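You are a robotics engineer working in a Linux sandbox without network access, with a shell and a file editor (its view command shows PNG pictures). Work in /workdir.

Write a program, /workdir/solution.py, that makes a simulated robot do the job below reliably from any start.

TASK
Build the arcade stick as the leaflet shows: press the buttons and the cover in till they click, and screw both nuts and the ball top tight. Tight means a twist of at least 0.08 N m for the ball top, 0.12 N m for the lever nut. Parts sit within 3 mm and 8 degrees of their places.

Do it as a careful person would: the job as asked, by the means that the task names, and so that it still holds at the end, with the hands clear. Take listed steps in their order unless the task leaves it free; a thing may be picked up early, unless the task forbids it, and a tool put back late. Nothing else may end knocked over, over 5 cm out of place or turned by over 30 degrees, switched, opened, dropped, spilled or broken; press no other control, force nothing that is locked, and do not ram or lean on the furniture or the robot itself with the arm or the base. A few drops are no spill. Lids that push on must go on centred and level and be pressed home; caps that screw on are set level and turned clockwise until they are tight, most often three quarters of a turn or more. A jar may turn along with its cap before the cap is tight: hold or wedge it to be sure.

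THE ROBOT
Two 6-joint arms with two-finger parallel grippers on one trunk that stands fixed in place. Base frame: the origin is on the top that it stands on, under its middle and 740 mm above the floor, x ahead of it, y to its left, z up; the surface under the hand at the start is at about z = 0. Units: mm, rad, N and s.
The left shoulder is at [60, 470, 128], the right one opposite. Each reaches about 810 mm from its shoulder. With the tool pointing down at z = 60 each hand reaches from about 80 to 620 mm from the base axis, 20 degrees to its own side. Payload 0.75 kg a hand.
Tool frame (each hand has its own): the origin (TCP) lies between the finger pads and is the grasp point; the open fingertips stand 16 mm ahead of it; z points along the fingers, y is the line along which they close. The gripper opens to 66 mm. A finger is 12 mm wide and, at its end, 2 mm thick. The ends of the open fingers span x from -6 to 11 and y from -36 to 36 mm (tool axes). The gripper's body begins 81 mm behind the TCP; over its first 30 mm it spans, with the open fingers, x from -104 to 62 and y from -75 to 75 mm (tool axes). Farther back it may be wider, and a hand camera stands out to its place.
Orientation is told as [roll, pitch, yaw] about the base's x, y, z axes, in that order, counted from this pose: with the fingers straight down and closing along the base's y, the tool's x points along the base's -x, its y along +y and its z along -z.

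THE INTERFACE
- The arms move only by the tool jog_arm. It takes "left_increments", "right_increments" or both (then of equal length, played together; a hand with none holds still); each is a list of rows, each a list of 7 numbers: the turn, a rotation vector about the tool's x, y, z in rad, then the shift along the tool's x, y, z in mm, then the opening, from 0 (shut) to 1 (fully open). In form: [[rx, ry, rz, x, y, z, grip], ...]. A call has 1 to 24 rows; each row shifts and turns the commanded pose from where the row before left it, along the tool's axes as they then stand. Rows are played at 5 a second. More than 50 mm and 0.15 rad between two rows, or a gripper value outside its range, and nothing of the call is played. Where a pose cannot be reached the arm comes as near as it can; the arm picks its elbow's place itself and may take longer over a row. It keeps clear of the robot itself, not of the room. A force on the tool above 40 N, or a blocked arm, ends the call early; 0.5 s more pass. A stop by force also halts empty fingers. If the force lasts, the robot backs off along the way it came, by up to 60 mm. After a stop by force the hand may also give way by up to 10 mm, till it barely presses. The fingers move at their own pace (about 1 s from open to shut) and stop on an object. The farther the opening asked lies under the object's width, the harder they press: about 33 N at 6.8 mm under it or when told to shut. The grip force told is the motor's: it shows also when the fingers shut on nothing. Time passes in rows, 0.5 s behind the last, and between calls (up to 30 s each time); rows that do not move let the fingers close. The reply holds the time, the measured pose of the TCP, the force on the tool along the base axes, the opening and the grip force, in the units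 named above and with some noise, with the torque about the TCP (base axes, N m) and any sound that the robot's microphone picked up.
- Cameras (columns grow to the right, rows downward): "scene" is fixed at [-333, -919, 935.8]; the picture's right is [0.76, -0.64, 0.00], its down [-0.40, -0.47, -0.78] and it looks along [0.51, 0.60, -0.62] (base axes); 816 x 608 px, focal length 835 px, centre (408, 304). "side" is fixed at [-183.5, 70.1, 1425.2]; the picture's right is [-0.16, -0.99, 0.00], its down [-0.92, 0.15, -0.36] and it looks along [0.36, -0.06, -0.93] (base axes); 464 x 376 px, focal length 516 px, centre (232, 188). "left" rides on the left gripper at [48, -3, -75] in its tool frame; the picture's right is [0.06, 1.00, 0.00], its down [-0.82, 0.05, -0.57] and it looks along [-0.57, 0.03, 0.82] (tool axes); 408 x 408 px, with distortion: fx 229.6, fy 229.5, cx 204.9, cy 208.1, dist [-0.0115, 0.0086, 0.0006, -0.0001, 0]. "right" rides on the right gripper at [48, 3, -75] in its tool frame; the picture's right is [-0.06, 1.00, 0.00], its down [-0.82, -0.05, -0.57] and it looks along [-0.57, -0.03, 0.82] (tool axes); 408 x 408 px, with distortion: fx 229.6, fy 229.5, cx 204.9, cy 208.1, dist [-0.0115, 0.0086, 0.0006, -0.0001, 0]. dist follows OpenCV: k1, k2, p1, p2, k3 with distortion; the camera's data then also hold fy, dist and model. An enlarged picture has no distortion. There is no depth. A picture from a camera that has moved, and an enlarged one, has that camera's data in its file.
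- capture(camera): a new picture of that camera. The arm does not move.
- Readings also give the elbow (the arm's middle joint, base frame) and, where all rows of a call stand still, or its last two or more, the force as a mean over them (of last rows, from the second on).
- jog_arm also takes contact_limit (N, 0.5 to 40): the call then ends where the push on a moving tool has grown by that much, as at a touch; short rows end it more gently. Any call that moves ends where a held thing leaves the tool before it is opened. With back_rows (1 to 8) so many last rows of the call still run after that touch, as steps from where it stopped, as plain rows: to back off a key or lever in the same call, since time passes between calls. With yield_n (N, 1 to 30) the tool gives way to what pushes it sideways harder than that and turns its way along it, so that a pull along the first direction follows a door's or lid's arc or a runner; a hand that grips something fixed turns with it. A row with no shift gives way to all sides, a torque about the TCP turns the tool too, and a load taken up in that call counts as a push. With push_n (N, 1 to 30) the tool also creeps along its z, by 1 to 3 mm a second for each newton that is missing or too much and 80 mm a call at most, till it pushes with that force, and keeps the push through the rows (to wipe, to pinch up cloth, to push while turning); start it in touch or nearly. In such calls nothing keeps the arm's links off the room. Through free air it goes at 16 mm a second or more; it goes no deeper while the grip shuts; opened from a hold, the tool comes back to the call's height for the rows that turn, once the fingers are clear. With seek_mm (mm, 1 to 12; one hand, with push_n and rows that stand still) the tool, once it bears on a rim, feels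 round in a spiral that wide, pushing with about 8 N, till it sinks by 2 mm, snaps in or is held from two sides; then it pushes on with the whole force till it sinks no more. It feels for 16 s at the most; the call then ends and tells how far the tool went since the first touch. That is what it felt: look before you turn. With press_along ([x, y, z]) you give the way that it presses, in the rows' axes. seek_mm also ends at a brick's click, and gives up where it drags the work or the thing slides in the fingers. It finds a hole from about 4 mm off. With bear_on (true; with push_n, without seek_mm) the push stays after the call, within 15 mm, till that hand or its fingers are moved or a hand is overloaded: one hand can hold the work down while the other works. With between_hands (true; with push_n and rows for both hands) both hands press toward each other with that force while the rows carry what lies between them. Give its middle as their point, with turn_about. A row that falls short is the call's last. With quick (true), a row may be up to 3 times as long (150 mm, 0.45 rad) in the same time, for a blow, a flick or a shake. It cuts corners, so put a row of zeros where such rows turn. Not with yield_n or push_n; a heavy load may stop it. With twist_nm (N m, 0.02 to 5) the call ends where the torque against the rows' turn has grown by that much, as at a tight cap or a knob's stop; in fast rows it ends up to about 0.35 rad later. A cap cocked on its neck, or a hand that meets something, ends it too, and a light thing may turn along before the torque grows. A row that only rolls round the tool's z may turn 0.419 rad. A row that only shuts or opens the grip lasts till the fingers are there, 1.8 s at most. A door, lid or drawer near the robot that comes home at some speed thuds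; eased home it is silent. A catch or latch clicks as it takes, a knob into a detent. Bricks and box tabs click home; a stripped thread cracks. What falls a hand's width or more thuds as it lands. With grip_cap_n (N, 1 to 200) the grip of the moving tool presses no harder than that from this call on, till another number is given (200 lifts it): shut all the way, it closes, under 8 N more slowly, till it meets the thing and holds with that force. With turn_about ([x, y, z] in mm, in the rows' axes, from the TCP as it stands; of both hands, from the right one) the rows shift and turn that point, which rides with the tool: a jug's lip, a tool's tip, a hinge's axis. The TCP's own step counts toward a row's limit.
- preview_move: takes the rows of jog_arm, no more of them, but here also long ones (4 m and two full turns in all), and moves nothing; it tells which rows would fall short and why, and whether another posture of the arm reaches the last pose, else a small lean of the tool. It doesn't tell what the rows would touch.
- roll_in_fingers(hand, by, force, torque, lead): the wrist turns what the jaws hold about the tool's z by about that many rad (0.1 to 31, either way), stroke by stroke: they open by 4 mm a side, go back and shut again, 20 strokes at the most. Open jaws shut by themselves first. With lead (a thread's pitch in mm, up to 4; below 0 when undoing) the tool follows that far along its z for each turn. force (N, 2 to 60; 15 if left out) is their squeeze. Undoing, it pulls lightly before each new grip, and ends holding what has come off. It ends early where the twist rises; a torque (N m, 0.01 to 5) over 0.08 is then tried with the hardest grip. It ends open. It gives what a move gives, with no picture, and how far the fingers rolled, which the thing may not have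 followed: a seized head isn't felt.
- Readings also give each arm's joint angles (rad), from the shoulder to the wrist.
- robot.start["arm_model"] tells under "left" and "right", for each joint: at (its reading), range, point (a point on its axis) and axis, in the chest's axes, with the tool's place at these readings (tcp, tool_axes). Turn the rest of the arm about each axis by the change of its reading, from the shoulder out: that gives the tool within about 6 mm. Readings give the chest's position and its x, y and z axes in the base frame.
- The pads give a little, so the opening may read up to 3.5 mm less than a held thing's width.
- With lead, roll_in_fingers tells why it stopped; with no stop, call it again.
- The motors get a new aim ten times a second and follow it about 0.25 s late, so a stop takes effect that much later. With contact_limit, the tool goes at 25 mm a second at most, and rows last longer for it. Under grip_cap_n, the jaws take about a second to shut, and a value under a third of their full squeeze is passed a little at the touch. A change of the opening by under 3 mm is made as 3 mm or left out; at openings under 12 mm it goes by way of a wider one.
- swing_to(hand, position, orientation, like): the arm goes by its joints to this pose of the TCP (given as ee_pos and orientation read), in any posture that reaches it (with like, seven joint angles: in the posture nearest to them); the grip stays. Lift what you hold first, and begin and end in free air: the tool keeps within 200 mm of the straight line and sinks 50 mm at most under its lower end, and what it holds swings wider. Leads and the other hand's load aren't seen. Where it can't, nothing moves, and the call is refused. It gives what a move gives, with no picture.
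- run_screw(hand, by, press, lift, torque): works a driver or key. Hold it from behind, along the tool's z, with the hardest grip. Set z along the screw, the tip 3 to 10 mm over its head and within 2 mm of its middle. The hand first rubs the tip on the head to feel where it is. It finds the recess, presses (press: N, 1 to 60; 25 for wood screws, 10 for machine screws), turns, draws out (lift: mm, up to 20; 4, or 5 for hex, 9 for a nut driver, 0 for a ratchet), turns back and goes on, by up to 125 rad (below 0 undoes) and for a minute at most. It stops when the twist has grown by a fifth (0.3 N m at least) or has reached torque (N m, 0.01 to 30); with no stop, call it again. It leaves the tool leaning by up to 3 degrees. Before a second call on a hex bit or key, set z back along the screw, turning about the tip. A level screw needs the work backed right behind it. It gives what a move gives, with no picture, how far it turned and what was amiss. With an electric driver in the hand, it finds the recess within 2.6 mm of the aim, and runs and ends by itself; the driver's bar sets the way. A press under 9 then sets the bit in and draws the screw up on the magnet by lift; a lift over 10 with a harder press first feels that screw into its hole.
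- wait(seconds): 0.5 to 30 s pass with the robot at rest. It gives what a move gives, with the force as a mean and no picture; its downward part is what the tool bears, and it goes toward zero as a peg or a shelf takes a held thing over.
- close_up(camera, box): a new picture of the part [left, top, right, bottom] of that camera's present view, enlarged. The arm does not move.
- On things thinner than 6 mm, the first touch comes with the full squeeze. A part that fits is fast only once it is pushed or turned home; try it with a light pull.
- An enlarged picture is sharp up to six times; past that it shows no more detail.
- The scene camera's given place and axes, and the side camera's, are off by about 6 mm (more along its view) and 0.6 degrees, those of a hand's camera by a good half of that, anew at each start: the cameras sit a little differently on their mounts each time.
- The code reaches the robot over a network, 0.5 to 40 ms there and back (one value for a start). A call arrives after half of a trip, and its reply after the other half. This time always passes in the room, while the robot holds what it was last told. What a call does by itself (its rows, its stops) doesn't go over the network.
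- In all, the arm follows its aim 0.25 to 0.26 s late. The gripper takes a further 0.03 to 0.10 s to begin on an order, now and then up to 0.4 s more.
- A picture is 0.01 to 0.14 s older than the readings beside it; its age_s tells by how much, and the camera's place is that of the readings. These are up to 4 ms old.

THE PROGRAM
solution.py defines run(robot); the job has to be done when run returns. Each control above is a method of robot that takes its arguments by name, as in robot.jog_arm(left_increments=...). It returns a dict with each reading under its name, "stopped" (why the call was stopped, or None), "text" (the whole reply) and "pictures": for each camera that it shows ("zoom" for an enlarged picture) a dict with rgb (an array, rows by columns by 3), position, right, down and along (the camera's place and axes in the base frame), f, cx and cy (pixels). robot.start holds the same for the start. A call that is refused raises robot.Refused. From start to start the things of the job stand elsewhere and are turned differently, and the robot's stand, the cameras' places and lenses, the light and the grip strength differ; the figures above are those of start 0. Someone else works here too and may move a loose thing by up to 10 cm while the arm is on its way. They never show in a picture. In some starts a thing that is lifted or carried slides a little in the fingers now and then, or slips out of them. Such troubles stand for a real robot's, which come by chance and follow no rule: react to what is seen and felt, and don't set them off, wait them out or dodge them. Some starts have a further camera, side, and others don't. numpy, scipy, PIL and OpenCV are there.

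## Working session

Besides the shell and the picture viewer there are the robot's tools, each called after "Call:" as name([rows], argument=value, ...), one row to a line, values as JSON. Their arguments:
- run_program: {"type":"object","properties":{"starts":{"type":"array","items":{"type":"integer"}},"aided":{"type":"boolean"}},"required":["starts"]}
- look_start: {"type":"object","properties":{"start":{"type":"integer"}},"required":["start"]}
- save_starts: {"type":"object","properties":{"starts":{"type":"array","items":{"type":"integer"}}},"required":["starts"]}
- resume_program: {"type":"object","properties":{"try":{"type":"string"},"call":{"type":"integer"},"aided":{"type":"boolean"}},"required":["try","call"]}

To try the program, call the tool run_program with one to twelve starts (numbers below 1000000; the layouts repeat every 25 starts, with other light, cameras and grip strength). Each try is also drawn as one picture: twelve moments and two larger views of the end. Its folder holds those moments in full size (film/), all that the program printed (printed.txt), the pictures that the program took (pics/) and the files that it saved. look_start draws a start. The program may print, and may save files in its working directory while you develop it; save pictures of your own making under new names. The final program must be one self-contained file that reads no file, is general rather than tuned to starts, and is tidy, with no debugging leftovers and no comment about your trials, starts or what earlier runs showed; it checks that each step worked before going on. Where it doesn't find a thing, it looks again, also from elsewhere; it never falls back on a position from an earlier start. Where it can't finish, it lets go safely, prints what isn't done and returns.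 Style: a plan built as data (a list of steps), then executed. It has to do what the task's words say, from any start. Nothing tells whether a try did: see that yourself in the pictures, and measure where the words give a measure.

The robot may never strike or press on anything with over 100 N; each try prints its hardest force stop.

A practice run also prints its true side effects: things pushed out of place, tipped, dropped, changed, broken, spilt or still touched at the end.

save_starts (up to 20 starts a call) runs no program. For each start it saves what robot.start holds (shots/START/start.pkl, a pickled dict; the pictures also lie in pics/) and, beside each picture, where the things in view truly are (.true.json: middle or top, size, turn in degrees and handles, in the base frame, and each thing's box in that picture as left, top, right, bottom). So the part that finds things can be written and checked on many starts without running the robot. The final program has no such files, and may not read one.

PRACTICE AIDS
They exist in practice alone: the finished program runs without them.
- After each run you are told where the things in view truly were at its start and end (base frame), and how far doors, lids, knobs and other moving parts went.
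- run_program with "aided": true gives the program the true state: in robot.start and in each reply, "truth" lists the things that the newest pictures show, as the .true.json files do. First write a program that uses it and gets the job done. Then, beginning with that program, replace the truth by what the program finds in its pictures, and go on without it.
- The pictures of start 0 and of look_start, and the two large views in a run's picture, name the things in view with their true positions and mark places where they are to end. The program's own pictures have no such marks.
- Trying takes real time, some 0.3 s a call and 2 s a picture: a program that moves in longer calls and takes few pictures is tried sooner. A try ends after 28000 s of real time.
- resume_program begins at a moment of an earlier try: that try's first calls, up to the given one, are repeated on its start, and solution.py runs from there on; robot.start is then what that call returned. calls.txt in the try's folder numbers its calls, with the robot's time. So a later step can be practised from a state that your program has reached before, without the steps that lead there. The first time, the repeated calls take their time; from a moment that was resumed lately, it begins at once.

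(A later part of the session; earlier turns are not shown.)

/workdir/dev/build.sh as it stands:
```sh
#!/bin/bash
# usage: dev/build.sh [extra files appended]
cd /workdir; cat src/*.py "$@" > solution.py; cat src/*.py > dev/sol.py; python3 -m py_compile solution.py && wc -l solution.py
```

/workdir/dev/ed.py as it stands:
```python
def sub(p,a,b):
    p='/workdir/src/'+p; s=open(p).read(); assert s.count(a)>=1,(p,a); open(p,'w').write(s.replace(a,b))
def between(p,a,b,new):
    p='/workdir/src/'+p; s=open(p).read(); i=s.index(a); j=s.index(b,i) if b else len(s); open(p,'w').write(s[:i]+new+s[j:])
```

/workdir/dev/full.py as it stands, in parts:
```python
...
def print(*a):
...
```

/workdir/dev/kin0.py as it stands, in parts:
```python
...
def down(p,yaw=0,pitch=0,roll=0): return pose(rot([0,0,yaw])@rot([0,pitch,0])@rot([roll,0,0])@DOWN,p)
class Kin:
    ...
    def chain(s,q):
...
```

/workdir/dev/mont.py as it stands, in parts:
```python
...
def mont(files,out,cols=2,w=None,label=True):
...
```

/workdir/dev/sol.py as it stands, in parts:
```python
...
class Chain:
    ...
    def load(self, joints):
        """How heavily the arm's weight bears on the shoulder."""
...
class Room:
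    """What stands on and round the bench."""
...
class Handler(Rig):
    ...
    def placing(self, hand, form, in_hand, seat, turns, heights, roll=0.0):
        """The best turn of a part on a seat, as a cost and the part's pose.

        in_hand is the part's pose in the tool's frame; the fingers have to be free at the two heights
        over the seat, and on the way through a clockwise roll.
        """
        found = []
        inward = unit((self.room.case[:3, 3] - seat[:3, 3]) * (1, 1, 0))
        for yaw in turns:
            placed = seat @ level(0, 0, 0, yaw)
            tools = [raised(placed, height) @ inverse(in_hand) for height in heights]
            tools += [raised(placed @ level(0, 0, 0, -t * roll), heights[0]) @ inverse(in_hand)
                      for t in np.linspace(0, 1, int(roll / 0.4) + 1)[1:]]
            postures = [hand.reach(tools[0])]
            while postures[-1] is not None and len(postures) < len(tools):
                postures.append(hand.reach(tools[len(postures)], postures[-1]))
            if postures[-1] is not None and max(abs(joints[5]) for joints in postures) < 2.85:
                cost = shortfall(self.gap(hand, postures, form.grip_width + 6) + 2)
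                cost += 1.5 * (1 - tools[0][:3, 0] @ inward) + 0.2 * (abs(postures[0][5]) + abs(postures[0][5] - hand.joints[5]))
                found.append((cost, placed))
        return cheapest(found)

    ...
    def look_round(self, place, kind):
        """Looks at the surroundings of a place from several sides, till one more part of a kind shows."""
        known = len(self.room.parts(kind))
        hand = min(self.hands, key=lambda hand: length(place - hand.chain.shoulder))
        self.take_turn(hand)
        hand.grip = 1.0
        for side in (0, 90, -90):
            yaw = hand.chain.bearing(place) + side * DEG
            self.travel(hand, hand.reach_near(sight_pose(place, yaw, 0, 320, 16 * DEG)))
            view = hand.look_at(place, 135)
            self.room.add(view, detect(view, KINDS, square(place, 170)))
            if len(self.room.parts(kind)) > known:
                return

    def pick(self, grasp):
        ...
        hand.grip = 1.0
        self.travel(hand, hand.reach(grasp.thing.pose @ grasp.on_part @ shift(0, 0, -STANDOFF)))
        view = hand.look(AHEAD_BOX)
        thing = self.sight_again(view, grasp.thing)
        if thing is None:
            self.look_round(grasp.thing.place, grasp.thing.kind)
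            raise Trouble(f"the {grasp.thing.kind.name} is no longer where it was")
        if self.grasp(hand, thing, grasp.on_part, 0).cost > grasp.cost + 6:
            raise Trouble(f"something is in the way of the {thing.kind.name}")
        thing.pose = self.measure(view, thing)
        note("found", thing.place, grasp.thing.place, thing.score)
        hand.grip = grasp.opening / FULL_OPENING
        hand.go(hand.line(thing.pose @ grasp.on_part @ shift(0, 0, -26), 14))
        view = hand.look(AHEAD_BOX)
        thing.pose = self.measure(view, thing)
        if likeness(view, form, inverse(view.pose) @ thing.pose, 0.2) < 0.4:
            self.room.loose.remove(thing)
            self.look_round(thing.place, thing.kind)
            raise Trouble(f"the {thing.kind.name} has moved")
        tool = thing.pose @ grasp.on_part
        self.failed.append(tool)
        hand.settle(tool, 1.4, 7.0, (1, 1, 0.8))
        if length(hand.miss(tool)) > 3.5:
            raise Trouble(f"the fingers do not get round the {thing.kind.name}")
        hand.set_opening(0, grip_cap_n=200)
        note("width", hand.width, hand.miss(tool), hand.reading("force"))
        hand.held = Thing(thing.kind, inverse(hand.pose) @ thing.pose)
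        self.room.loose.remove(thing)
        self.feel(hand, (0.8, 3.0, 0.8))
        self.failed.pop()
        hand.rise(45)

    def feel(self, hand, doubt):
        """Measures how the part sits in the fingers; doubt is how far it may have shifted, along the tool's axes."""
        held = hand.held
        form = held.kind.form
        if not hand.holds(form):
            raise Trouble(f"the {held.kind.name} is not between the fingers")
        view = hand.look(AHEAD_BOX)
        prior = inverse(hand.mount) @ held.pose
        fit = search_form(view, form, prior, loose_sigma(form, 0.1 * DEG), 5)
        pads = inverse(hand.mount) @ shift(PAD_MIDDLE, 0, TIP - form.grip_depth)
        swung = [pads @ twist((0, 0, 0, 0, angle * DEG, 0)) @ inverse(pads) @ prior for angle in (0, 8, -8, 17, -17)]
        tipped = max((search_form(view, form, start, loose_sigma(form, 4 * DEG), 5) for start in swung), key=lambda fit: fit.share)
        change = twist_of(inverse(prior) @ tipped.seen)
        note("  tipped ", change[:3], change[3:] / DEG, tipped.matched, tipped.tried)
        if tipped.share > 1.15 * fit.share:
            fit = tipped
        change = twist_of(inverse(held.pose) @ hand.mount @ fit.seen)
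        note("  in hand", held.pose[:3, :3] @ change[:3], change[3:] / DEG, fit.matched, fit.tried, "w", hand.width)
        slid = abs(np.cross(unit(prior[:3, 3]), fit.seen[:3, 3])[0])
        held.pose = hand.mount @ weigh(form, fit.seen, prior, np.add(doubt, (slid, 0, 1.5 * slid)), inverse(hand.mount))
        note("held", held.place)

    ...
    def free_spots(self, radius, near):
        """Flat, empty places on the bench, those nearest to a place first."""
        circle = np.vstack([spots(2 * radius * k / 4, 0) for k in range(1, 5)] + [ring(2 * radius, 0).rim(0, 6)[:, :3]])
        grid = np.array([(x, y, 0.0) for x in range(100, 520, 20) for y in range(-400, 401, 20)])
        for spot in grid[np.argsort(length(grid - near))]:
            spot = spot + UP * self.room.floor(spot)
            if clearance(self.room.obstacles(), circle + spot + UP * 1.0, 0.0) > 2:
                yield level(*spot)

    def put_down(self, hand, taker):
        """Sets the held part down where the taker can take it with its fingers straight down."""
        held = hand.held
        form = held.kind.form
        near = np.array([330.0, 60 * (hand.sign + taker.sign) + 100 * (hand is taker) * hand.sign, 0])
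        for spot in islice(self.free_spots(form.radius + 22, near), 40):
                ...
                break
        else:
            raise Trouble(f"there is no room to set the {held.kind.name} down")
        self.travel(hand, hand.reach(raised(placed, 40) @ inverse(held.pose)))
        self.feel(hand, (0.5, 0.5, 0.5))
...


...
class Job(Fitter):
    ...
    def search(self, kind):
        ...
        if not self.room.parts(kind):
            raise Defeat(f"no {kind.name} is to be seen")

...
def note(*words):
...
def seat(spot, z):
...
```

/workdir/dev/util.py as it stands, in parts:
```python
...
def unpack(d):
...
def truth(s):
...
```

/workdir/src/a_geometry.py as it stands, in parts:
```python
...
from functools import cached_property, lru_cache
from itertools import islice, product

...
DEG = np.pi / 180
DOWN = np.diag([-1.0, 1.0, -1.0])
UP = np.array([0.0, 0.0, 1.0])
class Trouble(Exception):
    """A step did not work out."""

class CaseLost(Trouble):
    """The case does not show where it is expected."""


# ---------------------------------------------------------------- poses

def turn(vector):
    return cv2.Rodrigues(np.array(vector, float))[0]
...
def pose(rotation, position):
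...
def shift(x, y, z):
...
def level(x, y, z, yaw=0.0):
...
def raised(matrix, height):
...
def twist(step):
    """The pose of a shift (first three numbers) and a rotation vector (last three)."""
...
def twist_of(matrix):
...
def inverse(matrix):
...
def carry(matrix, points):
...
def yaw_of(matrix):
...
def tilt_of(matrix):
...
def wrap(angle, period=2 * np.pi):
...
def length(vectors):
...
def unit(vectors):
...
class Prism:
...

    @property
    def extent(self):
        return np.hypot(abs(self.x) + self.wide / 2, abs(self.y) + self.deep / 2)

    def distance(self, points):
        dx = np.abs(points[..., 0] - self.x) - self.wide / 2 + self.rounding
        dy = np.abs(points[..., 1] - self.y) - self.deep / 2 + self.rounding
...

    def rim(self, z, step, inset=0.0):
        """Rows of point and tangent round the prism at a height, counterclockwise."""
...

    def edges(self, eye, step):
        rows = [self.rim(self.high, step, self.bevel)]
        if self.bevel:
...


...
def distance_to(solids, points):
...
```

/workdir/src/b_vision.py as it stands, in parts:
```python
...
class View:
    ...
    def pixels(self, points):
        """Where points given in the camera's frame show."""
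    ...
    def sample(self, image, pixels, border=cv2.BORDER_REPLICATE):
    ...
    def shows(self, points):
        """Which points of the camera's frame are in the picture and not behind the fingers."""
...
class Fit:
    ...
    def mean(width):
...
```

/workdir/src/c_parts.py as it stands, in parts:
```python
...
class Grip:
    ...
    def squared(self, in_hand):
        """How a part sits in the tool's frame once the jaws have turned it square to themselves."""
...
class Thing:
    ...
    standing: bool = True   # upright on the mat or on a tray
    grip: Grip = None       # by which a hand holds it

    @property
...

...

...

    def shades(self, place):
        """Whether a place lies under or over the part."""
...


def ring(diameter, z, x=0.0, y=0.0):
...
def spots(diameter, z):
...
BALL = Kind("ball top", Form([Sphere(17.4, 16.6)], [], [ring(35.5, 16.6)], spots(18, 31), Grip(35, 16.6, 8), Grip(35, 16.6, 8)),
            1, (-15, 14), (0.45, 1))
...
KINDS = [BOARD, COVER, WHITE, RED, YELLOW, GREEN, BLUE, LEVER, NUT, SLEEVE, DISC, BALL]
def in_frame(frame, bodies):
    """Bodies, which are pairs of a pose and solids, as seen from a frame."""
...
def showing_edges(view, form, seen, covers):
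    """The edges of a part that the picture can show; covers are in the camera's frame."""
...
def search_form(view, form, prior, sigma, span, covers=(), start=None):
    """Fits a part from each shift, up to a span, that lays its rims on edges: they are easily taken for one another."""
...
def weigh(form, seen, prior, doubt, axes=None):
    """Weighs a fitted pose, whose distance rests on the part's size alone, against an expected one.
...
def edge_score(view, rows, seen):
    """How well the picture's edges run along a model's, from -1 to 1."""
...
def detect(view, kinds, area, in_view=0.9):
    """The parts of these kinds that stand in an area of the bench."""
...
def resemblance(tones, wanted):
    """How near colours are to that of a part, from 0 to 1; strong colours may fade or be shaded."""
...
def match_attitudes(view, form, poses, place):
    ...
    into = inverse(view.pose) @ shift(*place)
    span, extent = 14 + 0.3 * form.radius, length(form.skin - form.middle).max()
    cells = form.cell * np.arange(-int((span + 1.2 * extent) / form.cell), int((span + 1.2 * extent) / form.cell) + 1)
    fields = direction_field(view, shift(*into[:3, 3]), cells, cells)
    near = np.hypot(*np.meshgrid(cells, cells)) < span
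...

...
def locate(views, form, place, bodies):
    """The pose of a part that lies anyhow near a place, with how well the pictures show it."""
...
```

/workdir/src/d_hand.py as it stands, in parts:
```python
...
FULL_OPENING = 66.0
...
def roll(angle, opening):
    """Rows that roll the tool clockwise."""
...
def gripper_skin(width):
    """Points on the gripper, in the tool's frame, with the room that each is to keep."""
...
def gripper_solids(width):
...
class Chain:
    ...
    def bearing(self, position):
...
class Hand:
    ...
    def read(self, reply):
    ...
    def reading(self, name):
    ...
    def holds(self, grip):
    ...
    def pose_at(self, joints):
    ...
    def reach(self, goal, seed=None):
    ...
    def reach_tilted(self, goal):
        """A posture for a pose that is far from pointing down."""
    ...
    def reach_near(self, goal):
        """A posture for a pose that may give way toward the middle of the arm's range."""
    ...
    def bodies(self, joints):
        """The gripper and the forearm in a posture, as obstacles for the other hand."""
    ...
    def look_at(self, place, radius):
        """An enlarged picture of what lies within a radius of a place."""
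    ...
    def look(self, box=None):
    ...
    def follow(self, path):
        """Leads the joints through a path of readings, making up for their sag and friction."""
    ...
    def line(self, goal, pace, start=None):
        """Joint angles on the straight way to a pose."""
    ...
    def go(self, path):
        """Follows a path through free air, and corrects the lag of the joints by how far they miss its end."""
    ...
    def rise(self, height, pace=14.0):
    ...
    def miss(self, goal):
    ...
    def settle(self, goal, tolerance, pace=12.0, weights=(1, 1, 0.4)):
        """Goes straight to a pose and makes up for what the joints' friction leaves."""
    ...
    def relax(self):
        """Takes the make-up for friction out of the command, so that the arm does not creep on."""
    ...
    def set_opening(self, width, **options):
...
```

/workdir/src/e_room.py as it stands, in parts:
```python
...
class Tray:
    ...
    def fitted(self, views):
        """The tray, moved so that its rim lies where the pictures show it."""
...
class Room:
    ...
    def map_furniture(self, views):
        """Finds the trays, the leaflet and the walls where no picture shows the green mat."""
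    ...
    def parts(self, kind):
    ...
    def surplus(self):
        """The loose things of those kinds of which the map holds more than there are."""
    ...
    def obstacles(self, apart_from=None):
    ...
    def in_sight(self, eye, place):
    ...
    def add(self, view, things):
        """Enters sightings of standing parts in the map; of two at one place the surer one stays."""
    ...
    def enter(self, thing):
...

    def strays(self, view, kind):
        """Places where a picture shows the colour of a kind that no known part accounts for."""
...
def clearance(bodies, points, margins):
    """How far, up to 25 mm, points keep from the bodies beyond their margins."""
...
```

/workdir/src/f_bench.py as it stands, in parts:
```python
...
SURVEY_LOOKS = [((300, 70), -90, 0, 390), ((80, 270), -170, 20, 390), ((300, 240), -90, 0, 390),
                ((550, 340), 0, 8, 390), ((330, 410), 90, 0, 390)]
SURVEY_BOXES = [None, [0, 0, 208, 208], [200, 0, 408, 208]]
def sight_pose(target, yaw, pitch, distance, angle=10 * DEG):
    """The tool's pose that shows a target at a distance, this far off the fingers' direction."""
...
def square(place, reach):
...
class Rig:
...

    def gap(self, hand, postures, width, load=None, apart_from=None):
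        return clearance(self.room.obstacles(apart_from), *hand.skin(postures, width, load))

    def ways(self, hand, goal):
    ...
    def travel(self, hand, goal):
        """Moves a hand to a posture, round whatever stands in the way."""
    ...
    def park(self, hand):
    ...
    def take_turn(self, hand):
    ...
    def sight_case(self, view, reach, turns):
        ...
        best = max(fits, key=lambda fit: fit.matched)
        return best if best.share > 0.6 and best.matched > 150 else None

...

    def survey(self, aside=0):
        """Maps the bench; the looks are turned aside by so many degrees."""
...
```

```bash
cd /workdir
mkdir -p bak/src_mid && cp src/*.py bak/src_mid/
cat > src/g_skills.py <<'E'


# ---------------------------------------------------------------- finding loose parts

def missing(kind, hands, room):
    """How many parts of a kind are not accounted for."""
    things = room.loose + room.fitted + [hand.held for hand in hands if hand.held]
    return kind.count - sum(thing.kind is kind for thing in things)


class Finder(Rig):
    """Finds parts that have been moved or have fallen."""

    def nearest(self, place):
        hand = min(self.hands, key=lambda hand: length(place - hand.chain.shoulder))
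        self.take_turn(hand)
        hand.jaws = 1.0
        return hand

    def viewpoints(self, hand, place):
        """Three postures that show a place closely, from directions as far apart as may be."""
        options = []
        for yaw, pitch in product(range(-150, 151, 30), (0, 25)):
            joints = hand.reach(sight_pose(place, hand.chain.bearing(place) + yaw * DEG, pitch * DEG, 220, 27 * DEG))
            if joints is not None and length((hand.pose_at(joints)[:3, 3] - hand.chain.shoulder)[:2]) > 210:
                eye = (hand.pose_at(joints) @ hand.mount)[:3, 3]
                if self.room.in_sight(eye, place) and self.gap(hand, [joints], FULL_OPENING) > 12:
                    options.append((unit(eye - place), joints))
        best = max(combinations(options, 3), default=(),
                   key=lambda three: min(length(a[0] - b[0]) for a, b in combinations(three, 2)))
        return sorted((joints for _, joints in best), key=lambda joints: abs(joints[5] - hand.joints[5]))

    def examine(self, kind, place):
        """Looks closely for a part of a kind that lies anyhow near a place; tells whether it is there."""
        room, form, hand, views = self.room, kind.form, self.nearest(place), []
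        room.loose = [thing for thing in room.loose if thing.kind is not kind or not thing.shades(place)]
        for joints in self.viewpoints(hand, place):
            self.travel(hand, joints)
            views.append(hand.look_at(place, 1.5 * form.extent + 22))
        if not views:
            return False
        score, found = locate(views, form, place, room.obstacles())
        thing = Thing(kind, found, 1.0, 2.0, standing=False, sure=kind is not BALL)
        note("examined", kind.name, place, thing.middle, score, tilt_of(found) / DEG)
        if score < 0.45 or not room.coloured(views, thing):
            return False
        if tilt_of(found) < 7 * DEG and abs(thing.place[2] - room.floor(thing.place)) < 5:
            thing.pose, thing.standing = level(*thing.place[:2], room.floor(thing.place), yaw_of(found)), True
        return room.enter(thing)

    def follow_up(self, views, kind, near, tried):
        """Examines the places where pictures show what may be a part of a kind; tells whether one was there."""
        room = self.room
        known = room.parts(kind)
        for view in views:
            room.add(view, detect(view, KINDS, square(near, 170 if len(views) == 1 else 900)))
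        new = [thing for thing in room.parts(kind) if not any(other.shades(thing.middle) for other in known)]
        room.loose = [thing for thing in room.loose if thing not in new]
        strays = [place for view in views for place in room.strays(view, kind)[:2]]
        note("leads", [thing.middle for thing in new], strays)
        for place in [thing.middle for thing in new] + sorted(strays, key=lambda place: length(place - near))[:2 + len(views) // 2]:
            if all(length(place - other) > 15 for other in tried):
                tried.append(place)
                if self.examine(kind, place):
                    return True
        return False

    def look_round(self, place, kind):
        """Looks at the surroundings of a place from several sides, till one more part of a kind shows."""
        tried = []
        for side, radius in ((0, 135), (110, 135), (-110, 300)):
            hand = self.nearest(place)
            yaw = hand.chain.bearing(place) + side * DEG
            self.travel(hand, hand.reach_near(sight_pose(place, yaw, 0, 320, 16 * DEG)))
            if self.follow_up([hand.look_at(place, radius)], kind, place, tried):
                return

    def search(self, kind):
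        """Looks all over the bench for a kind of which the map holds no part."""
        for thing in self.room.surplus():
            if not self.room.parts(kind):
                self.examine(kind, thing.middle)
        for aside in (35, -35):
            if not self.room.parts(kind):
                self.follow_up(self.overview(aside), kind, self.room.case[:3, 3], [])
        if not self.room.parts(kind):
            raise Defeat(f"no {kind.name} is to be seen")


# ---------------------------------------------------------------- picking parts up and putting them down

STANDOFF = 70.0
AHEAD_BOX = [84, 10, 324, 250]
# Pitch and sway of the fingers on a part, the least first.
LEANS = np.array([(0, 0), (12, 0), (-12, 0), (0, 8), (0, -8), (22, 0), (-22, 0), (14, 8), (14, -8), (-14, 8), (-14, -8),
                  (32, 0), (-30, 0), (0, 15), (0, -15), (40, 0), (-40, 0)]) * DEG
LEAN_COST = np.array([1, 2.2]) / (4 * DEG)


@dataclass
class Grasp:
    hand: Hand
    thing: Thing
    grip: Grip
    on_part: np.ndarray     # the tool's pose in the part's frame
    opening: float = 0.0
    cost: float = np.inf
    postures: tuple = ()    # at the standoff and at the part

    @property
    def tool(self):
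        return self.thing.pose @ self.on_part


def shortfall(gap):
    return np.inf if gap < 0.5 else 12 / gap + max(0.0, 6 - gap)


def cheapest(entries):
    return min(entries, key=lambda entry: entry[0], default=(np.inf, None))


def lean_of(tool):
    return np.pi - tilt_of(tool)


def loose_sigma(form, lean):
    lean = 1e-4 if form is BALL.form else lean
    return 4, 4, 4, lean, lean, 3 * DEG if form.symmetry else 1e-4


def holds_on(form, pitch, sway):
    """Grips and poses of the tool on a part, from its top and from its other sides."""
    for grip, side in [(form.grip, 0)] + [(form.rescue, side * DEG) for side in (90, -90, 180)]:
        if not sway or (form.symmetry and abs(np.sin(sway)) * grip.width < 7.2):
            yield from ((grip, grip.tool(yaw, pitch, sway, side)) for yaw in grip.yaws)


def fingers_clear(form, on_part, width):
    return distance_to(form.solids, carry(on_part, gripper_skin(width)[:, :3])).min() > 0.8


class Handler(Finder):
    """Takes loose parts and sets them down."""

    def __init__(self, robot):
        super().__init__(robot)
        self.failed = []    # poses of the tool in which it got no hold

    def grasp(self, hand, thing, grip, on_part):
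        """A way to take a part where it is, with what speaks against it."""
        grasp, floor = Grasp(hand, thing, grip, on_part), self.room.floor(thing.middle)
        for lift in (0, 1.5, 3):
            grasp.on_part = inverse(thing.pose) @ raised(thing.pose @ on_part, lift)
            if (carry(grasp.tool, gripper_skin(grip.width + 7)[:, :3])[:, 2].min() > floor + 0.8
                    and fingers_clear(thing.kind.form, grasp.on_part, grip.width + 7)):
                break
        else:
            return grasp
        joints = hand.reach(grasp.tool)
        before = None if joints is None else hand.reach(grasp.tool @ shift(0, 0, -STANDOFF), joints)
        if before is None or abs(joints[5]) > 2.7:
            return grasp
        postures = [joints + t * (before - joints) for t in (0, 0.15, 0.3, 0.6, 1)]
        closing = 2 + min(self.gap(hand, [joints], grip.width + spare, apart_from=thing) for spare in (0, 6))
        for extra, spare in ((0, 12), (3, 7)):
            if grasp.cost > extra and closing > 2.5:
                opening = min(grip.width + spare, FULL_OPENING)
                cost = extra + shortfall(min(closing, self.gap(hand, postures, opening, apart_from=thing)))
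                grasp.cost, grasp.opening = min((grasp.cost, grasp.opening), (cost, opening))
        grasp.cost += 8 * sum(length((grasp.tool - other)[:3, 3]) < 12 and abs(grasp.tool[:3, 1] @ other[:3, 1]) > 0.9
                              for other in self.failed)
        grasp.cost += 0.4 * abs(joints[5]) + lift / 2
        grasp.postures = before, joints
        return grasp

    def grasps(self, hand, thing, lean=(0.0, 0.0)):
        """The few best ways for a hand to take a part with its fingers at a pitch and a sway."""
        found, distance = [], length((thing.middle - hand.chain.shoulder)[:2])
        for grip, on_part in holds_on(thing.kind.form, *lean):
            slant = lean_of(thing.pose @ on_part)
            if slant < 48 * DEG and distance < 620 + 200 * np.sin(slant):
                found.append(self.grasp(hand, thing, grip, on_part))
                found[-1].cost += max(np.abs(lean) @ LEAN_COST, 0.6 * slant * LEAN_COST[0])
        return sorted((grasp for grasp in found if grasp.cost < np.inf), key=lambda grasp: grasp.cost)[:4]

    def placing(self, hand, width, in_hand, seat, turns, heights, roll=0.0):
        """The best turn of a part on a seat, as a cost and the part's pose.

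        in_hand is the part's pose in the tool's frame; the fingers have to be free at the two heights
        over the seat, and on the way through a clockwise roll.
        """
        found = []
        inward = unit((self.room.case[:3, 3] - seat[:3, 3]) * (1, 1, 0))
        for yaw in turns:
            placed = seat @ level(0, 0, 0, yaw)
            tools = [raised(placed, height) @ inverse(in_hand) for height in heights]
            tools += [raised(placed @ level(0, 0, 0, -t * roll), heights[0]) @ inverse(in_hand)
                      for t in np.linspace(0, 1, int(roll / 0.4) + 1)[1:]]
            postures = [hand.reach(tools[0])]
            while postures[-1] is not None and len(postures) < len(tools):
                postures.append(hand.reach(tools[len(postures)], postures[-1]))
            if postures[-1] is not None and max(abs(joints[5]) for joints in postures) < 2.85:
                cost = shortfall(clearance(self.room.obstacles(), *hand.skin(postures, width + 6)) + 2)
                cost += 1.5 * (1 - tools[0][:3, 0] @ inward) + 0.2 * (abs(postures[0][5]) + abs(postures[0][5] - hand.joints[5]))
                found.append((cost, placed))
        return cheapest(found)

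    def measure(self, hand, view, thing):
        """Renews the pose of a part that a hand is about to take; tells whether the picture bears it out."""
        form, prior = thing.kind.form, inverse(view.pose) @ thing.pose
        covers = () if thing.standing else in_frame(view.pose, self.obstacles(hand, thing))
        lean, span, doubt = (0.4 * DEG, 3, (5, 5, 1.2)) if thing.standing else (2 * DEG, 7, (3, 3, 3))
        fit = search_form(view, form, prior, loose_sigma(form, lean), span, covers)
        note("  raw", twist_of(inverse(prior) @ fit.seen) / [1, 1, 1, DEG, DEG, DEG], fit.matched, fit.tried)
        seen = view.pose @ weigh(form, fit.seen, prior, doubt)
        thing.pose = level(*seen[:3, 3], yaw_of(seen)) if thing.standing else seen
        return edge_score(view, showing_edges(view, form, fit.seen, covers), fit.seen) > 0.4

    def sight_again(self, view, thing):
        """Renews the map round a standing part from a close look; tells whether the part is still there."""
        room, area = self.room, square(thing.place, 60 + thing.kind.form.radius)
        room.trays = [tray.fitted([view]) for tray in room.trays]
        room.loose.remove(thing)
        room.add(view, detect(view, [thing.kind], area, 0.5) + detect(view, [kind for kind in KINDS if kind is not thing.kind], area))
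        for found in room.parts(thing.kind):
            if length(found.place - thing.place) < 14:
                period = thing.kind.form.symmetry
                thing.pose = level(*found.place, yaw_of(thing.pose) + (period and wrap(yaw_of(found.pose) - yaw_of(thing.pose), period)))
                room.loose[room.loose.index(found)] = thing
                return True
        return False

    def pick(self, grasp):
        hand, thing = grasp.hand, grasp.thing
        self.take_turn(hand)
        hand.jaws = 1.0
        self.travel(hand, grasp.postures[0])
        view = hand.look(AHEAD_BOX)
        if thing.standing and not self.sight_again(view, thing):
            raise Trouble(f"the {thing.kind.name} is no longer where it was")
        if self.grasp(hand, thing, grasp.grip, grasp.on_part).cost > grasp.cost + 6:
            raise Trouble(f"something is in the way of the {thing.kind.name}")
        self.measure(hand, view, thing)
        self.room.loose.remove(thing)
        self.close_in(grasp)
        self.feel(hand, (0.8, 3.0, 0.8) if thing.standing else (2.0, 3.0, 2.0))
        hand.rise(45)

    def close_in(self, grasp):
        """Goes from the standoff to a part, measuring it once more on the way, and shuts the fingers on it."""
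        hand, thing = grasp.hand, grasp.thing
        hand.jaws = grasp.opening / FULL_OPENING
        hand.go(hand.line(grasp.tool @ shift(0, 0, -26), 14))
        if not self.measure(hand, hand.look(AHEAD_BOX), thing):
            raise Trouble(f"the {thing.kind.name} has moved")
        self.failed.append(grasp.tool)
        hand.settle(grasp.tool, 1.4, 7.0, (1, 1, 0.8))
        if length(hand.miss(grasp.tool)) > 3.5:
            raise Trouble(f"the fingers do not get round the {thing.kind.name}")
        hand.set_opening(0, grip_cap_n=200)
        note("width", hand.width, hand.miss(grasp.tool), hand.reading("force"))
        if not hand.holds(grasp.grip):
            raise Trouble(f"the {thing.kind.name} is not squarely between the fingers")
        hand.held = Thing(thing.kind, grasp.grip.squared(inverse(hand.pose) @ thing.pose), grip=grasp.grip, sure=thing.sure)
        self.failed.pop()

    def feel(self, hand, doubt):
        """Measures how the part sits in the fingers; doubt is how far it may have shifted, along the tool's axes."""
        held = hand.held
        form = held.kind.form
        view = hand.look(AHEAD_BOX)
        prior, pads = inverse(hand.mount) @ held.pose, inverse(hand.mount) @ shift(*held.grip.pads)
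        fit = search_form(view, form, prior, loose_sigma(form, 0.1 * DEG), 5)
        if form is not BALL.form:
            starts = [pads @ twist((0, 0, 0, 0, angle * DEG, 0)) @ inverse(pads) @ prior for angle in (0, 8, -8, 17, -17)]
            tipped = max((search_form(view, form, start, loose_sigma(form, 4 * DEG), 5) for start in starts), key=lambda fit: fit.share)
            note("  tipped ", twist_of(inverse(prior) @ tipped.seen) / [1, 1, 1, DEG, DEG, DEG], tipped.matched, tipped.tried)
            fit = tipped if tipped.share > 1.15 * fit.share else fit
        note("  in hand", twist_of(inverse(prior) @ fit.seen) / [1, 1, 1, DEG, DEG, DEG], fit.matched, fit.tried, "w", hand.width)
        slid = abs(np.cross(unit(prior[:3, 3]), fit.seen[:3, 3])[0])
        held.pose = hand.mount @ weigh(form, fit.seen, prior, np.add(doubt, (slid, 0, 1.5 * slid)), inverse(hand.mount))
        note("held", held.place)

    def let_go(self, hand, distance):
        """Opens the fingers a little and draws them back."""
        opening = hand.held.grip.width + 7 if hand.held else max(hand.width + 8, 30)
        hand.held = None
        hand.set_opening(opening)
        hand.go(hand.line(hand.pose @ shift(0, 0, -distance), 9))

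    def free_spots(self, radius, near):
        """Flat, empty places on the bench, those nearest to a place first."""
        circle = np.vstack([spots(2 * radius * k / 4, 0) for k in range(1, 5)] + [ring(2 * radius, 0).rim(0, 6)[:, :3]])
        grid = np.array([(x, y, 0.0) for x in range(100, 520, 20) for y in range(-400, 401, 20)])
        for spot in grid[np.argsort(length(grid - near))]:
            spot = spot + UP * self.room.floor(spot)
            if clearance(self.room.obstacles(), circle + spot + UP * 1.0, 0.0) > 2:
                yield level(*spot)

    def put_down(self, hand, taker):
        """Sets the held part down where the taker can take it with its fingers straight down.

        A part that is not held from its top is laid down as it comes, and examined.
        """
        held = hand.held
        form, upright = held.kind.form, held.sure and lean_of(held.pose) < 45 * DEG
        lying = np.eye(4) if upright else pose(DOWN, (0, 0, 0)) @ shift(*-held.grip.pads) @ held.pose
        lying = raised(lying, -carry(lying, form.skin)[:, 2].min() * (not upright))
        in_hand = held.pose @ inverse(lying)
        near = np.array([330.0, 60 * (hand.sign + taker.sign) + 100 * (hand is taker) * hand.sign, 0])
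        for spot in islice(self.free_spots((form.radius if upright else form.extent) + 22, near), 40):
            cost, placed = self.placing(hand, held.grip.width, in_hand, spot, np.arange(0, 360, 30) * DEG, (0, 40))
            if cost < 10 and any(grasp.cost < 6 for grasp in self.grasps(taker, Thing(held.kind, placed))):
                break
        else:
            raise Trouble(f"there is no room to set the {held.kind.name} down")
        self.travel(hand, hand.reach(raised(placed, 40) @ inverse(in_hand)))
        self.feel(hand, (0.5, 0.5, 0.5))
        hand.follow(hand.line(raised(placed @ lying, -2) @ inverse(held.pose), 7))
        thing = Thing(held.kind, hand.pose @ held.pose)
        self.let_go(hand, 45)
        if upright:
            self.room.loose.append(Thing(held.kind, level(*thing.place[:2], placed[2, 3], yaw_of(placed)), sharpness=1.0))
        elif not self.examine(held.kind, thing.middle):
            raise Trouble(f"the {held.kind.name} has not stayed where it was put")


# ---------------------------------------------------------------- turning parts over between the hands

MEETING_PLACES = [(300, 0, 220), (240, 0, 280), (300, 90, 240), (300, -90, 240)]
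# From where the other camera looks at a held ball, in the frame of the tool that holds it.
BALL_LOOKS = [(-0.5, 0, 0.87), (0.6, 0, 0.8), (-1, 0, 0)]


class Juggler(Handler):
    """Turns a part the right way up by passing it from hand to hand."""

    def meet(self, giver, relative):
        """Postures of both arms in mid-air, with a cost, in which the other tool has this pose in the giver's frame."""
        taker, found = self.other(giver), []
        angle = tilt_of(relative)
        normal = unit(np.cross(UP, relative[:3, 2]) + (0, 1e-3, 0))
        own = pose(np.c_[UP, normal, np.cross(UP, normal)], giver.held.middle)
        for place, heading, share in product(MEETING_PLACES, np.arange(0, 360, 30) * DEG, (0.35, 0.5, 0.65, 0.8)):
            way = turn(UP * heading) @ (1, 0, 0)
            pointing, across = np.sin(share * angle) * way - np.cos(share * angle) * UP, np.cross(UP, way)
            tool = pose(np.c_[pointing, across, np.cross(pointing, across)], place) @ inverse(own)
            mine = giver.reach_tilted(tool) if way[1] * giver.sign < 0.1 else None
            others = None if mine is None else taker.reach_tilted(tool @ relative)
            before = None if others is None else taker.reach(tool @ relative @ shift(0, 0, -STANDOFF), others)
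            if before is not None:
                strain = sum(abs(joints[3]) + 1 / joints[4] + 0.3 * abs(joints[5]) for joints in (mine, others))
                found.append((strain + 2 * (1 - share) * angle, mine, others, before))
        for cost, mine, others, before in sorted(found, key=lambda entry: entry[0]):
            points, margins = taker.skin([others, before], FULL_OPENING)
            if min(self.gap(giver, [mine], giver.width, giver.held), clearance(self.room.obstacles(), points, margins),
                   clearance(giver.bodies(mine)[1:], points, margins)) > 20:
                return cost, (mine, before)
        return np.inf, None

    def takes(self, giver):
        """Ways for the other hand to take the held part from nearer its top, the best first."""
        taker, held, found = self.other(giver), giver.held, []
        fingers = [(inverse(held.pose), gripper_solids(giver.width))]
        for pitch in np.array([0, 22, -22, 40, -40]) * DEG:
            for grip, on_part in holds_on(held.kind.form, pitch, 0.0):
                opening = min(grip.width + 12, FULL_OPENING)
                if lean_of(on_part) < lean_of(held.pose) + 25 * DEG and fingers_clear(held.kind.form, on_part, opening):
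                    skin = gripper_skin(opening)
                    gap = min(clearance(fingers, carry(on_part @ shift(0, 0, -back), skin[:, :3]), skin[:, 3]) for back in (0, 8, 20))
                    cost = shortfall(gap - 1) + 4 * lean_of(on_part) + 4 * max(0.0, tilt_of(held.pose @ on_part) - 100 * DEG)
                    found.append(Grasp(taker, held, grip, on_part, opening, cost + 10 * (grip is not held.kind.form.grip)))
        return sorted((grasp for grasp in found if grasp.cost < np.inf), key=lambda grasp: grasp.cost)

    def present(self, giver, posture):
        """Holds the part out; gives it as a thing in the room."""
        self.park(self.other(giver))
        self.travel(giver, posture)
        giver.relax()
        return Thing(giver.held.kind, giver.pose @ giver.held.pose, standing=False, sure=giver.held.sure)

    def hand_over(self, giver):
        taker = self.other(giver)
        for grasp in self.takes(giver)[:12]:
            cost, postures = self.meet(giver, grasp.tool)
            if postures:
                break
        else:
            return self.put_down(giver, giver)
        note("hand over", giver.side, grasp.cost, cost, lean_of(grasp.on_part) / DEG, tilt_of(grasp.tool) / DEG, *postures)
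        grasp.thing = self.present(giver, postures[0])
        taker.jaws = 1.0
        try:
            self.travel(taker, taker.reach(grasp.tool @ shift(0, 0, -STANDOFF), postures[1]))
            self.measure(taker, taker.look(AHEAD_BOX), grasp.thing)
            self.close_in(grasp)
            self.busy = taker
        finally:
            self.let_go(self.other(self.busy), STANDOFF)
            self.park(self.other(self.busy))
        self.feel(taker, (2.0, 3.0, 2.0))
E
python3 - <<'E'
exec(open('/workdir/dev/ed.py').read())
sub('a_geometry.py','import islice, product','import combinations, islice, product')
sub('a_geometry.py','''class CaseLost(Trouble):
    """The case does not show where it is expected."""
''','''class CaseLost(Trouble):
    """The case does not show where it is expected."""


class Defeat(Exception):
    """A step cannot be done."""
''')
sub('c_parts.py','''    grip: Grip = None       # by which a hand holds it
''','''    sure: bool = True       # of which way up it is
    grip: Grip = None       # by which a hand holds it
''')
sub('c_parts.py','''    def edges(self, eye, step):
        return visible''','''    @property
    def extent(self):
        return length(self.skin - self.middle).max()

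    def edges(self, eye, step):
        return visible''')
sub('c_parts.py','''    span, extent = 14 + 0.3 * form.radius, length(form.skin - form.middle).max()
    cells = form.cell * np.arange(-int((span + 1.2 * extent) / form.cell), int((span + 1.2 * extent) / form.cell) + 1)
''','''    span = 14 + 0.3 * form.radius
    count = int((span + 1.2 * form.extent) / form.cell)
    cells = form.cell * np.arange(-count, count + 1)
''')
sub('e_room.py','''    def strays(self, view, kind):''','''    def coloured(self, views, thing):
        """Whether the pictures show the colour of its kind where a part is taken to be."""
        alike = []
        for view in views:
            points = carry(inverse(view.pose) @ thing.pose, thing.kind.form.skin)
            alike += list(resemblance(view.sample(view.tones, view.pixels(0.8 * points + 0.2 * points.mean(0))), self.tones[thing.kind]))
        note("  coloured", np.percentile(alike, [25, 50, 75]))
        return np.percentile(alike, 75) > 0.3

    def strays(self, view, kind):''')
sub('f_bench.py','''    def gap(self, hand, postures, width, load=None, apart_from=None):
        return clearance(self.room.obstacles(apart_from), *hand.skin(postures, width, load))
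''','''    def obstacles(self, hand, apart_from=None):
        """What a hand has to keep off; the other arm is parked unless it holds something."""
        other = self.other(hand)
        return self.room.obstacles(apart_from) + (other.bodies(other.joints) if other.held else [])

    def gap(self, hand, postures, width, load=None, apart_from=None):
        return clearance(self.obstacles(hand, apart_from), *hand.skin(postures, width, load))
''')
sub('f_bench.py','best.share > 0.6 and','best.share > 0.5 and')
between('f_bench.py','    def survey(self, aside=0):',None,'''    def overview(self, aside=0):
        """Pictures of the whole bench; the looks are turned aside by so many degrees."""
        views = []
        for hand in self.hands[::-1]:
            self.take_turn(hand)
            hand.jaws = 1.0
            for (x, y), yaw, pitch, distance in SURVEY_LOOKS:
                aim = np.array([x, hand.sign * y, 0])
                self.travel(hand, hand.reach_near(sight_pose(aim, hand.sign * (yaw + aside) * DEG, pitch * DEG, distance)))
                views += [hand.look(box) for box in SURVEY_BOXES]
        return views

    def survey(self):
        views = self.overview()
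        self.room.map_furniture(views)
        for view in views:
            self.room.add(view, detect(view, KINDS, square(view.pose[:3, 3], 400)))
''')
E
ls runs/010_start1 runs/010_start1/pics | head -70; cat dev/util.py dev/h2.py
```

```text
runs/010_start1:
calls.txt
film
film.png
pics
printed.txt
room.pkl
solution.py
survey.pkl

runs/010_start1/pics:
000_left.json
000_left.png
000_right.json
000_right.png
000_scene.json
000_scene.png
000_side.json
000_side.png
001_left.json
001_left.png
002_right.json
002_right.png
008_left.json
008_left.png
010_left.json
010_left.png
013_left.json
013_left.png
015_left.json
015_left.png
018_left.json
018_left.png
020_left.json
020_left.png
023_left.json
023_left.png
025_left.json
025_left.png
028_left.json
028_left.png
032_right.json
032_right.png
035_right.json
035_right.png
037_right.json
037_right.png
040_right.json
040_right.png
043_right.json
043_right.png
045_right.json
045_right.png
047_right.json
047_right.png
050_right.json
050_right.png
052_right.json
052_right.png
056_left.json
056_left.png
057_zoom.json
057_zoom.png
058_zoom.json
058_zoom.png
061_left.json
061_left.png
062_zoom.json
062_zoom.png
063_zoom.json
import cv2,json,numpy as np,sys,pickle
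sys.path.insert(0,'/workdir/dev')
from mont import mont
def load(f):
    p=json.load(open(f+'.json')); p={k:(np.array(v) if isinstance(v,list) else v) for k,v in p.items()}
    p['rgb']=cv2.imread(f+'.png')[:,:,::-1].copy(); return p
def save(f,rgb): cv2.imwrite(f,np.ascontiguousarray(np.clip(rgb,0,255).astype(np.uint8)[:,:,::-1]) if rgb.ndim==3 else rgb)
def unpack(d):
    import sol
    v=sol.View(dict(rgb=d['rgb'],f=d['focal'][0],fy=d['focal'][1],cx=d['centre'][0]+.5,cy=d['centre'][1]+.5,dist=d['dist'],right=[1,0,0],down=[0,1,0],along=[0,0,1],position=[0,0,0]))
    v.pose=d['pose']; v.free=d['free'].astype(np.float32); v.joints=d['joints']; return v
def truth(s):
    import glob
    T={}
    for f in glob.glob(f'/workdir/shots/{s%25}/pics/*.true.json')+glob.glob(f'/workdir/shots/{s%25+25}/pics/*.true.json'):
        for t in json.load(open(f))['things']: T[(t['name'],*t['centre'][:2])]=t
    return list(T.values())
from util import *
from sol import *
import time,collections
ims=[]
np.set_printoptions(precision=1,suppress=True,linewidth=190)
for s in sys.argv[1:]:
    D=pickle.load(open(f'runs/010_start{s}/survey.pkl','rb'))
    V=[unpack(d) for d in D['views']]
    r=Room(); r.case=D['case']; t=time.time(); r.map_furniture(V); t1=time.time()
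    for v in V:
        c=v.pose[:2,3]
        r.add(v,detect(v,KINDS,np.r_[np.maximum(c-400,BENCH_AREA[:2]),np.minimum(c+400,BENCH_AREA[2:])]))
    n=collections.Counter(t.kind.name for t in r.loose)
    print(s,round(t1-t,1),round(time.time()-t1),{k.name:n[k.name] for k in KINDS if n[k.name]!=k.count},[(t.kind.name,t.place[:2],round(t.score,2),round(t.sharpness,1)) for t in r.loose if t.merit<.12 or n[t.kind.name]!=t.kind.count],r.walls[0].x-200,r.walls[1].y-200,[t.size for t in r.trays])
    pickle.dump(r,open(f'runs/010_start{s}/room.pkl','wb'))
    xs,ys=np.arange(-60,720,1.5),np.arange(-640,660,1.5)
    best=np.full((len(ys),len(xs)),1e9); im=np.zeros((len(ys),len(xs),3),np.uint8)
    x,y=np.meshgrid(xs,ys)
    for v in V[::3]:
        px,k=flatten(v,inverse(v.pose)@shift(0,0,12),xs,ys);  d=np.sqrt((x-v.pose[0,3])**2+(y-v.pose[1,3])**2+v.pose[2,3]**2)**2/v.focal[0]+1e9*(1-k)
        m=d<best; im[m]=v.sample(v.rgb,px)[m]; best[m]=d[m]
    for P,so in r.obstacles():
        for o in so:
            if isinstance(o,Prism) and o.wide<500 and o.deep<500:
                for p in carry(P,o.rim(0,5)[:,:3]):
                    i,j=int((p[0]+60)/1.5+.5),int((p[1]+640)/1.5+.5)
                    if 0<=i<len(xs) and 0<=j<len(ys): im[j,i]=(255,0,255)
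    ims.append(im.transpose(1,0,2)[::-1,::-1,::-1].copy())
mont(ims[:4],'v/b.png',2)
```

```bash
cd /workdir; cat > dev/z1.py <<'E'
from util import *
from sol import *
T=truth(1); print([ (t['name'],t['centre']) for t in T if 'ball' in t['name']])
D=pickle.load(open('runs/010_start1/survey.pkl','rb'))
V=[unpack(d) for d in D['views']]
r=Room(); r.case=D['case']; r.map_furniture(V)
for v in V: r.add(v,detect(v,[BALL],square(v.pose[:3,3],400)))
b=max(r.parts(BALL),key=lambda t:t.merit); print([(t.place,t.merit) for t in r.parts(BALL)])
ims=[]
for v in V:
    p=carry(inverse(v.pose),b.middle)
    if v.shows(p[None])[0]:
        px=v.pixels(p); s=v.focal[0]/p[2]*24
        M=np.float32([[s/120,0,px[0]-s],[0,s/120,px[1]-s]])
        ims.append(cv2.warpAffine(v.rgb[:,:,::-1],M,(240,240),flags=cv2.INTER_CUBIC|cv2.WARP_INVERSE_MAP))
mont(ims,'v/b.png',5)
E
dev/build.sh >/dev/null; cd dev && cd .. && PYTHONPATH=$PYTHONPATH:dev python3 dev/z1.py
```

```text
[]
[(array([127.84570915, 250.62432932,   0.        ]), np.float64(0.2608197487139249)), (array([ 359.3362924 , -249.88760377,    4.        ]), np.float64(0.21448952642045493)), (array([ 273.65905173, -312.07335907,    4.        ]), np.float64(0.2905306410241303))]
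```

View /workdir/v/b.png

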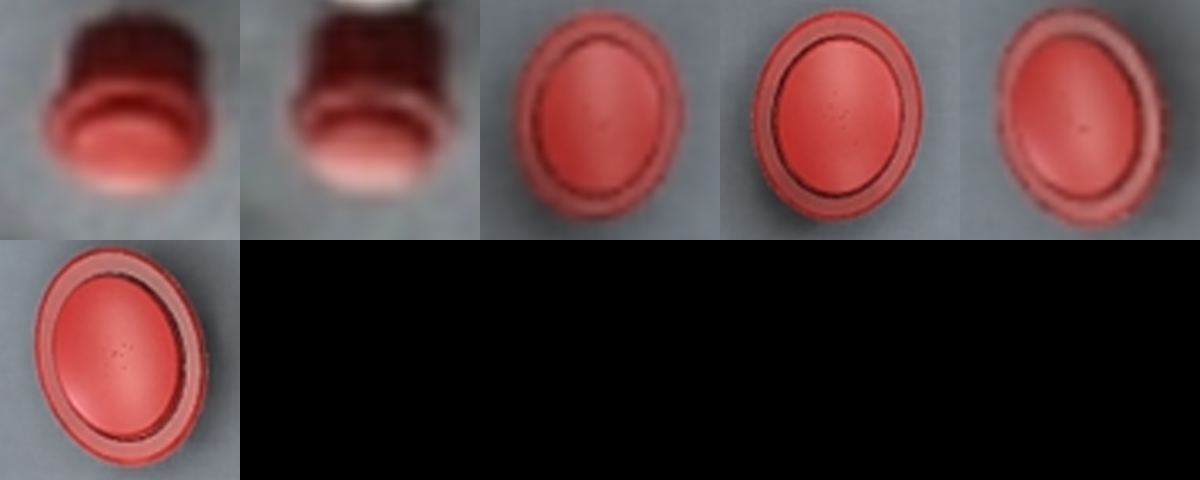

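```bash
cd /workdir; sed -i 's/b=max(r.parts(BALL),key=lambda t:t.merit)/b=r.parts(BALL)[0]/' dev/z1.py; PYTHONPATH=$PYTHONPATH:dev python3 dev/z1.py
```

```text
[]
[(array([127.84570915, 250.62432932,   0.        ]), np.float64(0.2608197487139249)), (array([ 359.3362924 , -249.88760377,    4.        ]), np.float64(0.21448952642045493)), (array([ 273.65905173, -312.07335907,    4.        ]), np.float64(0.2905306410241303))]
```

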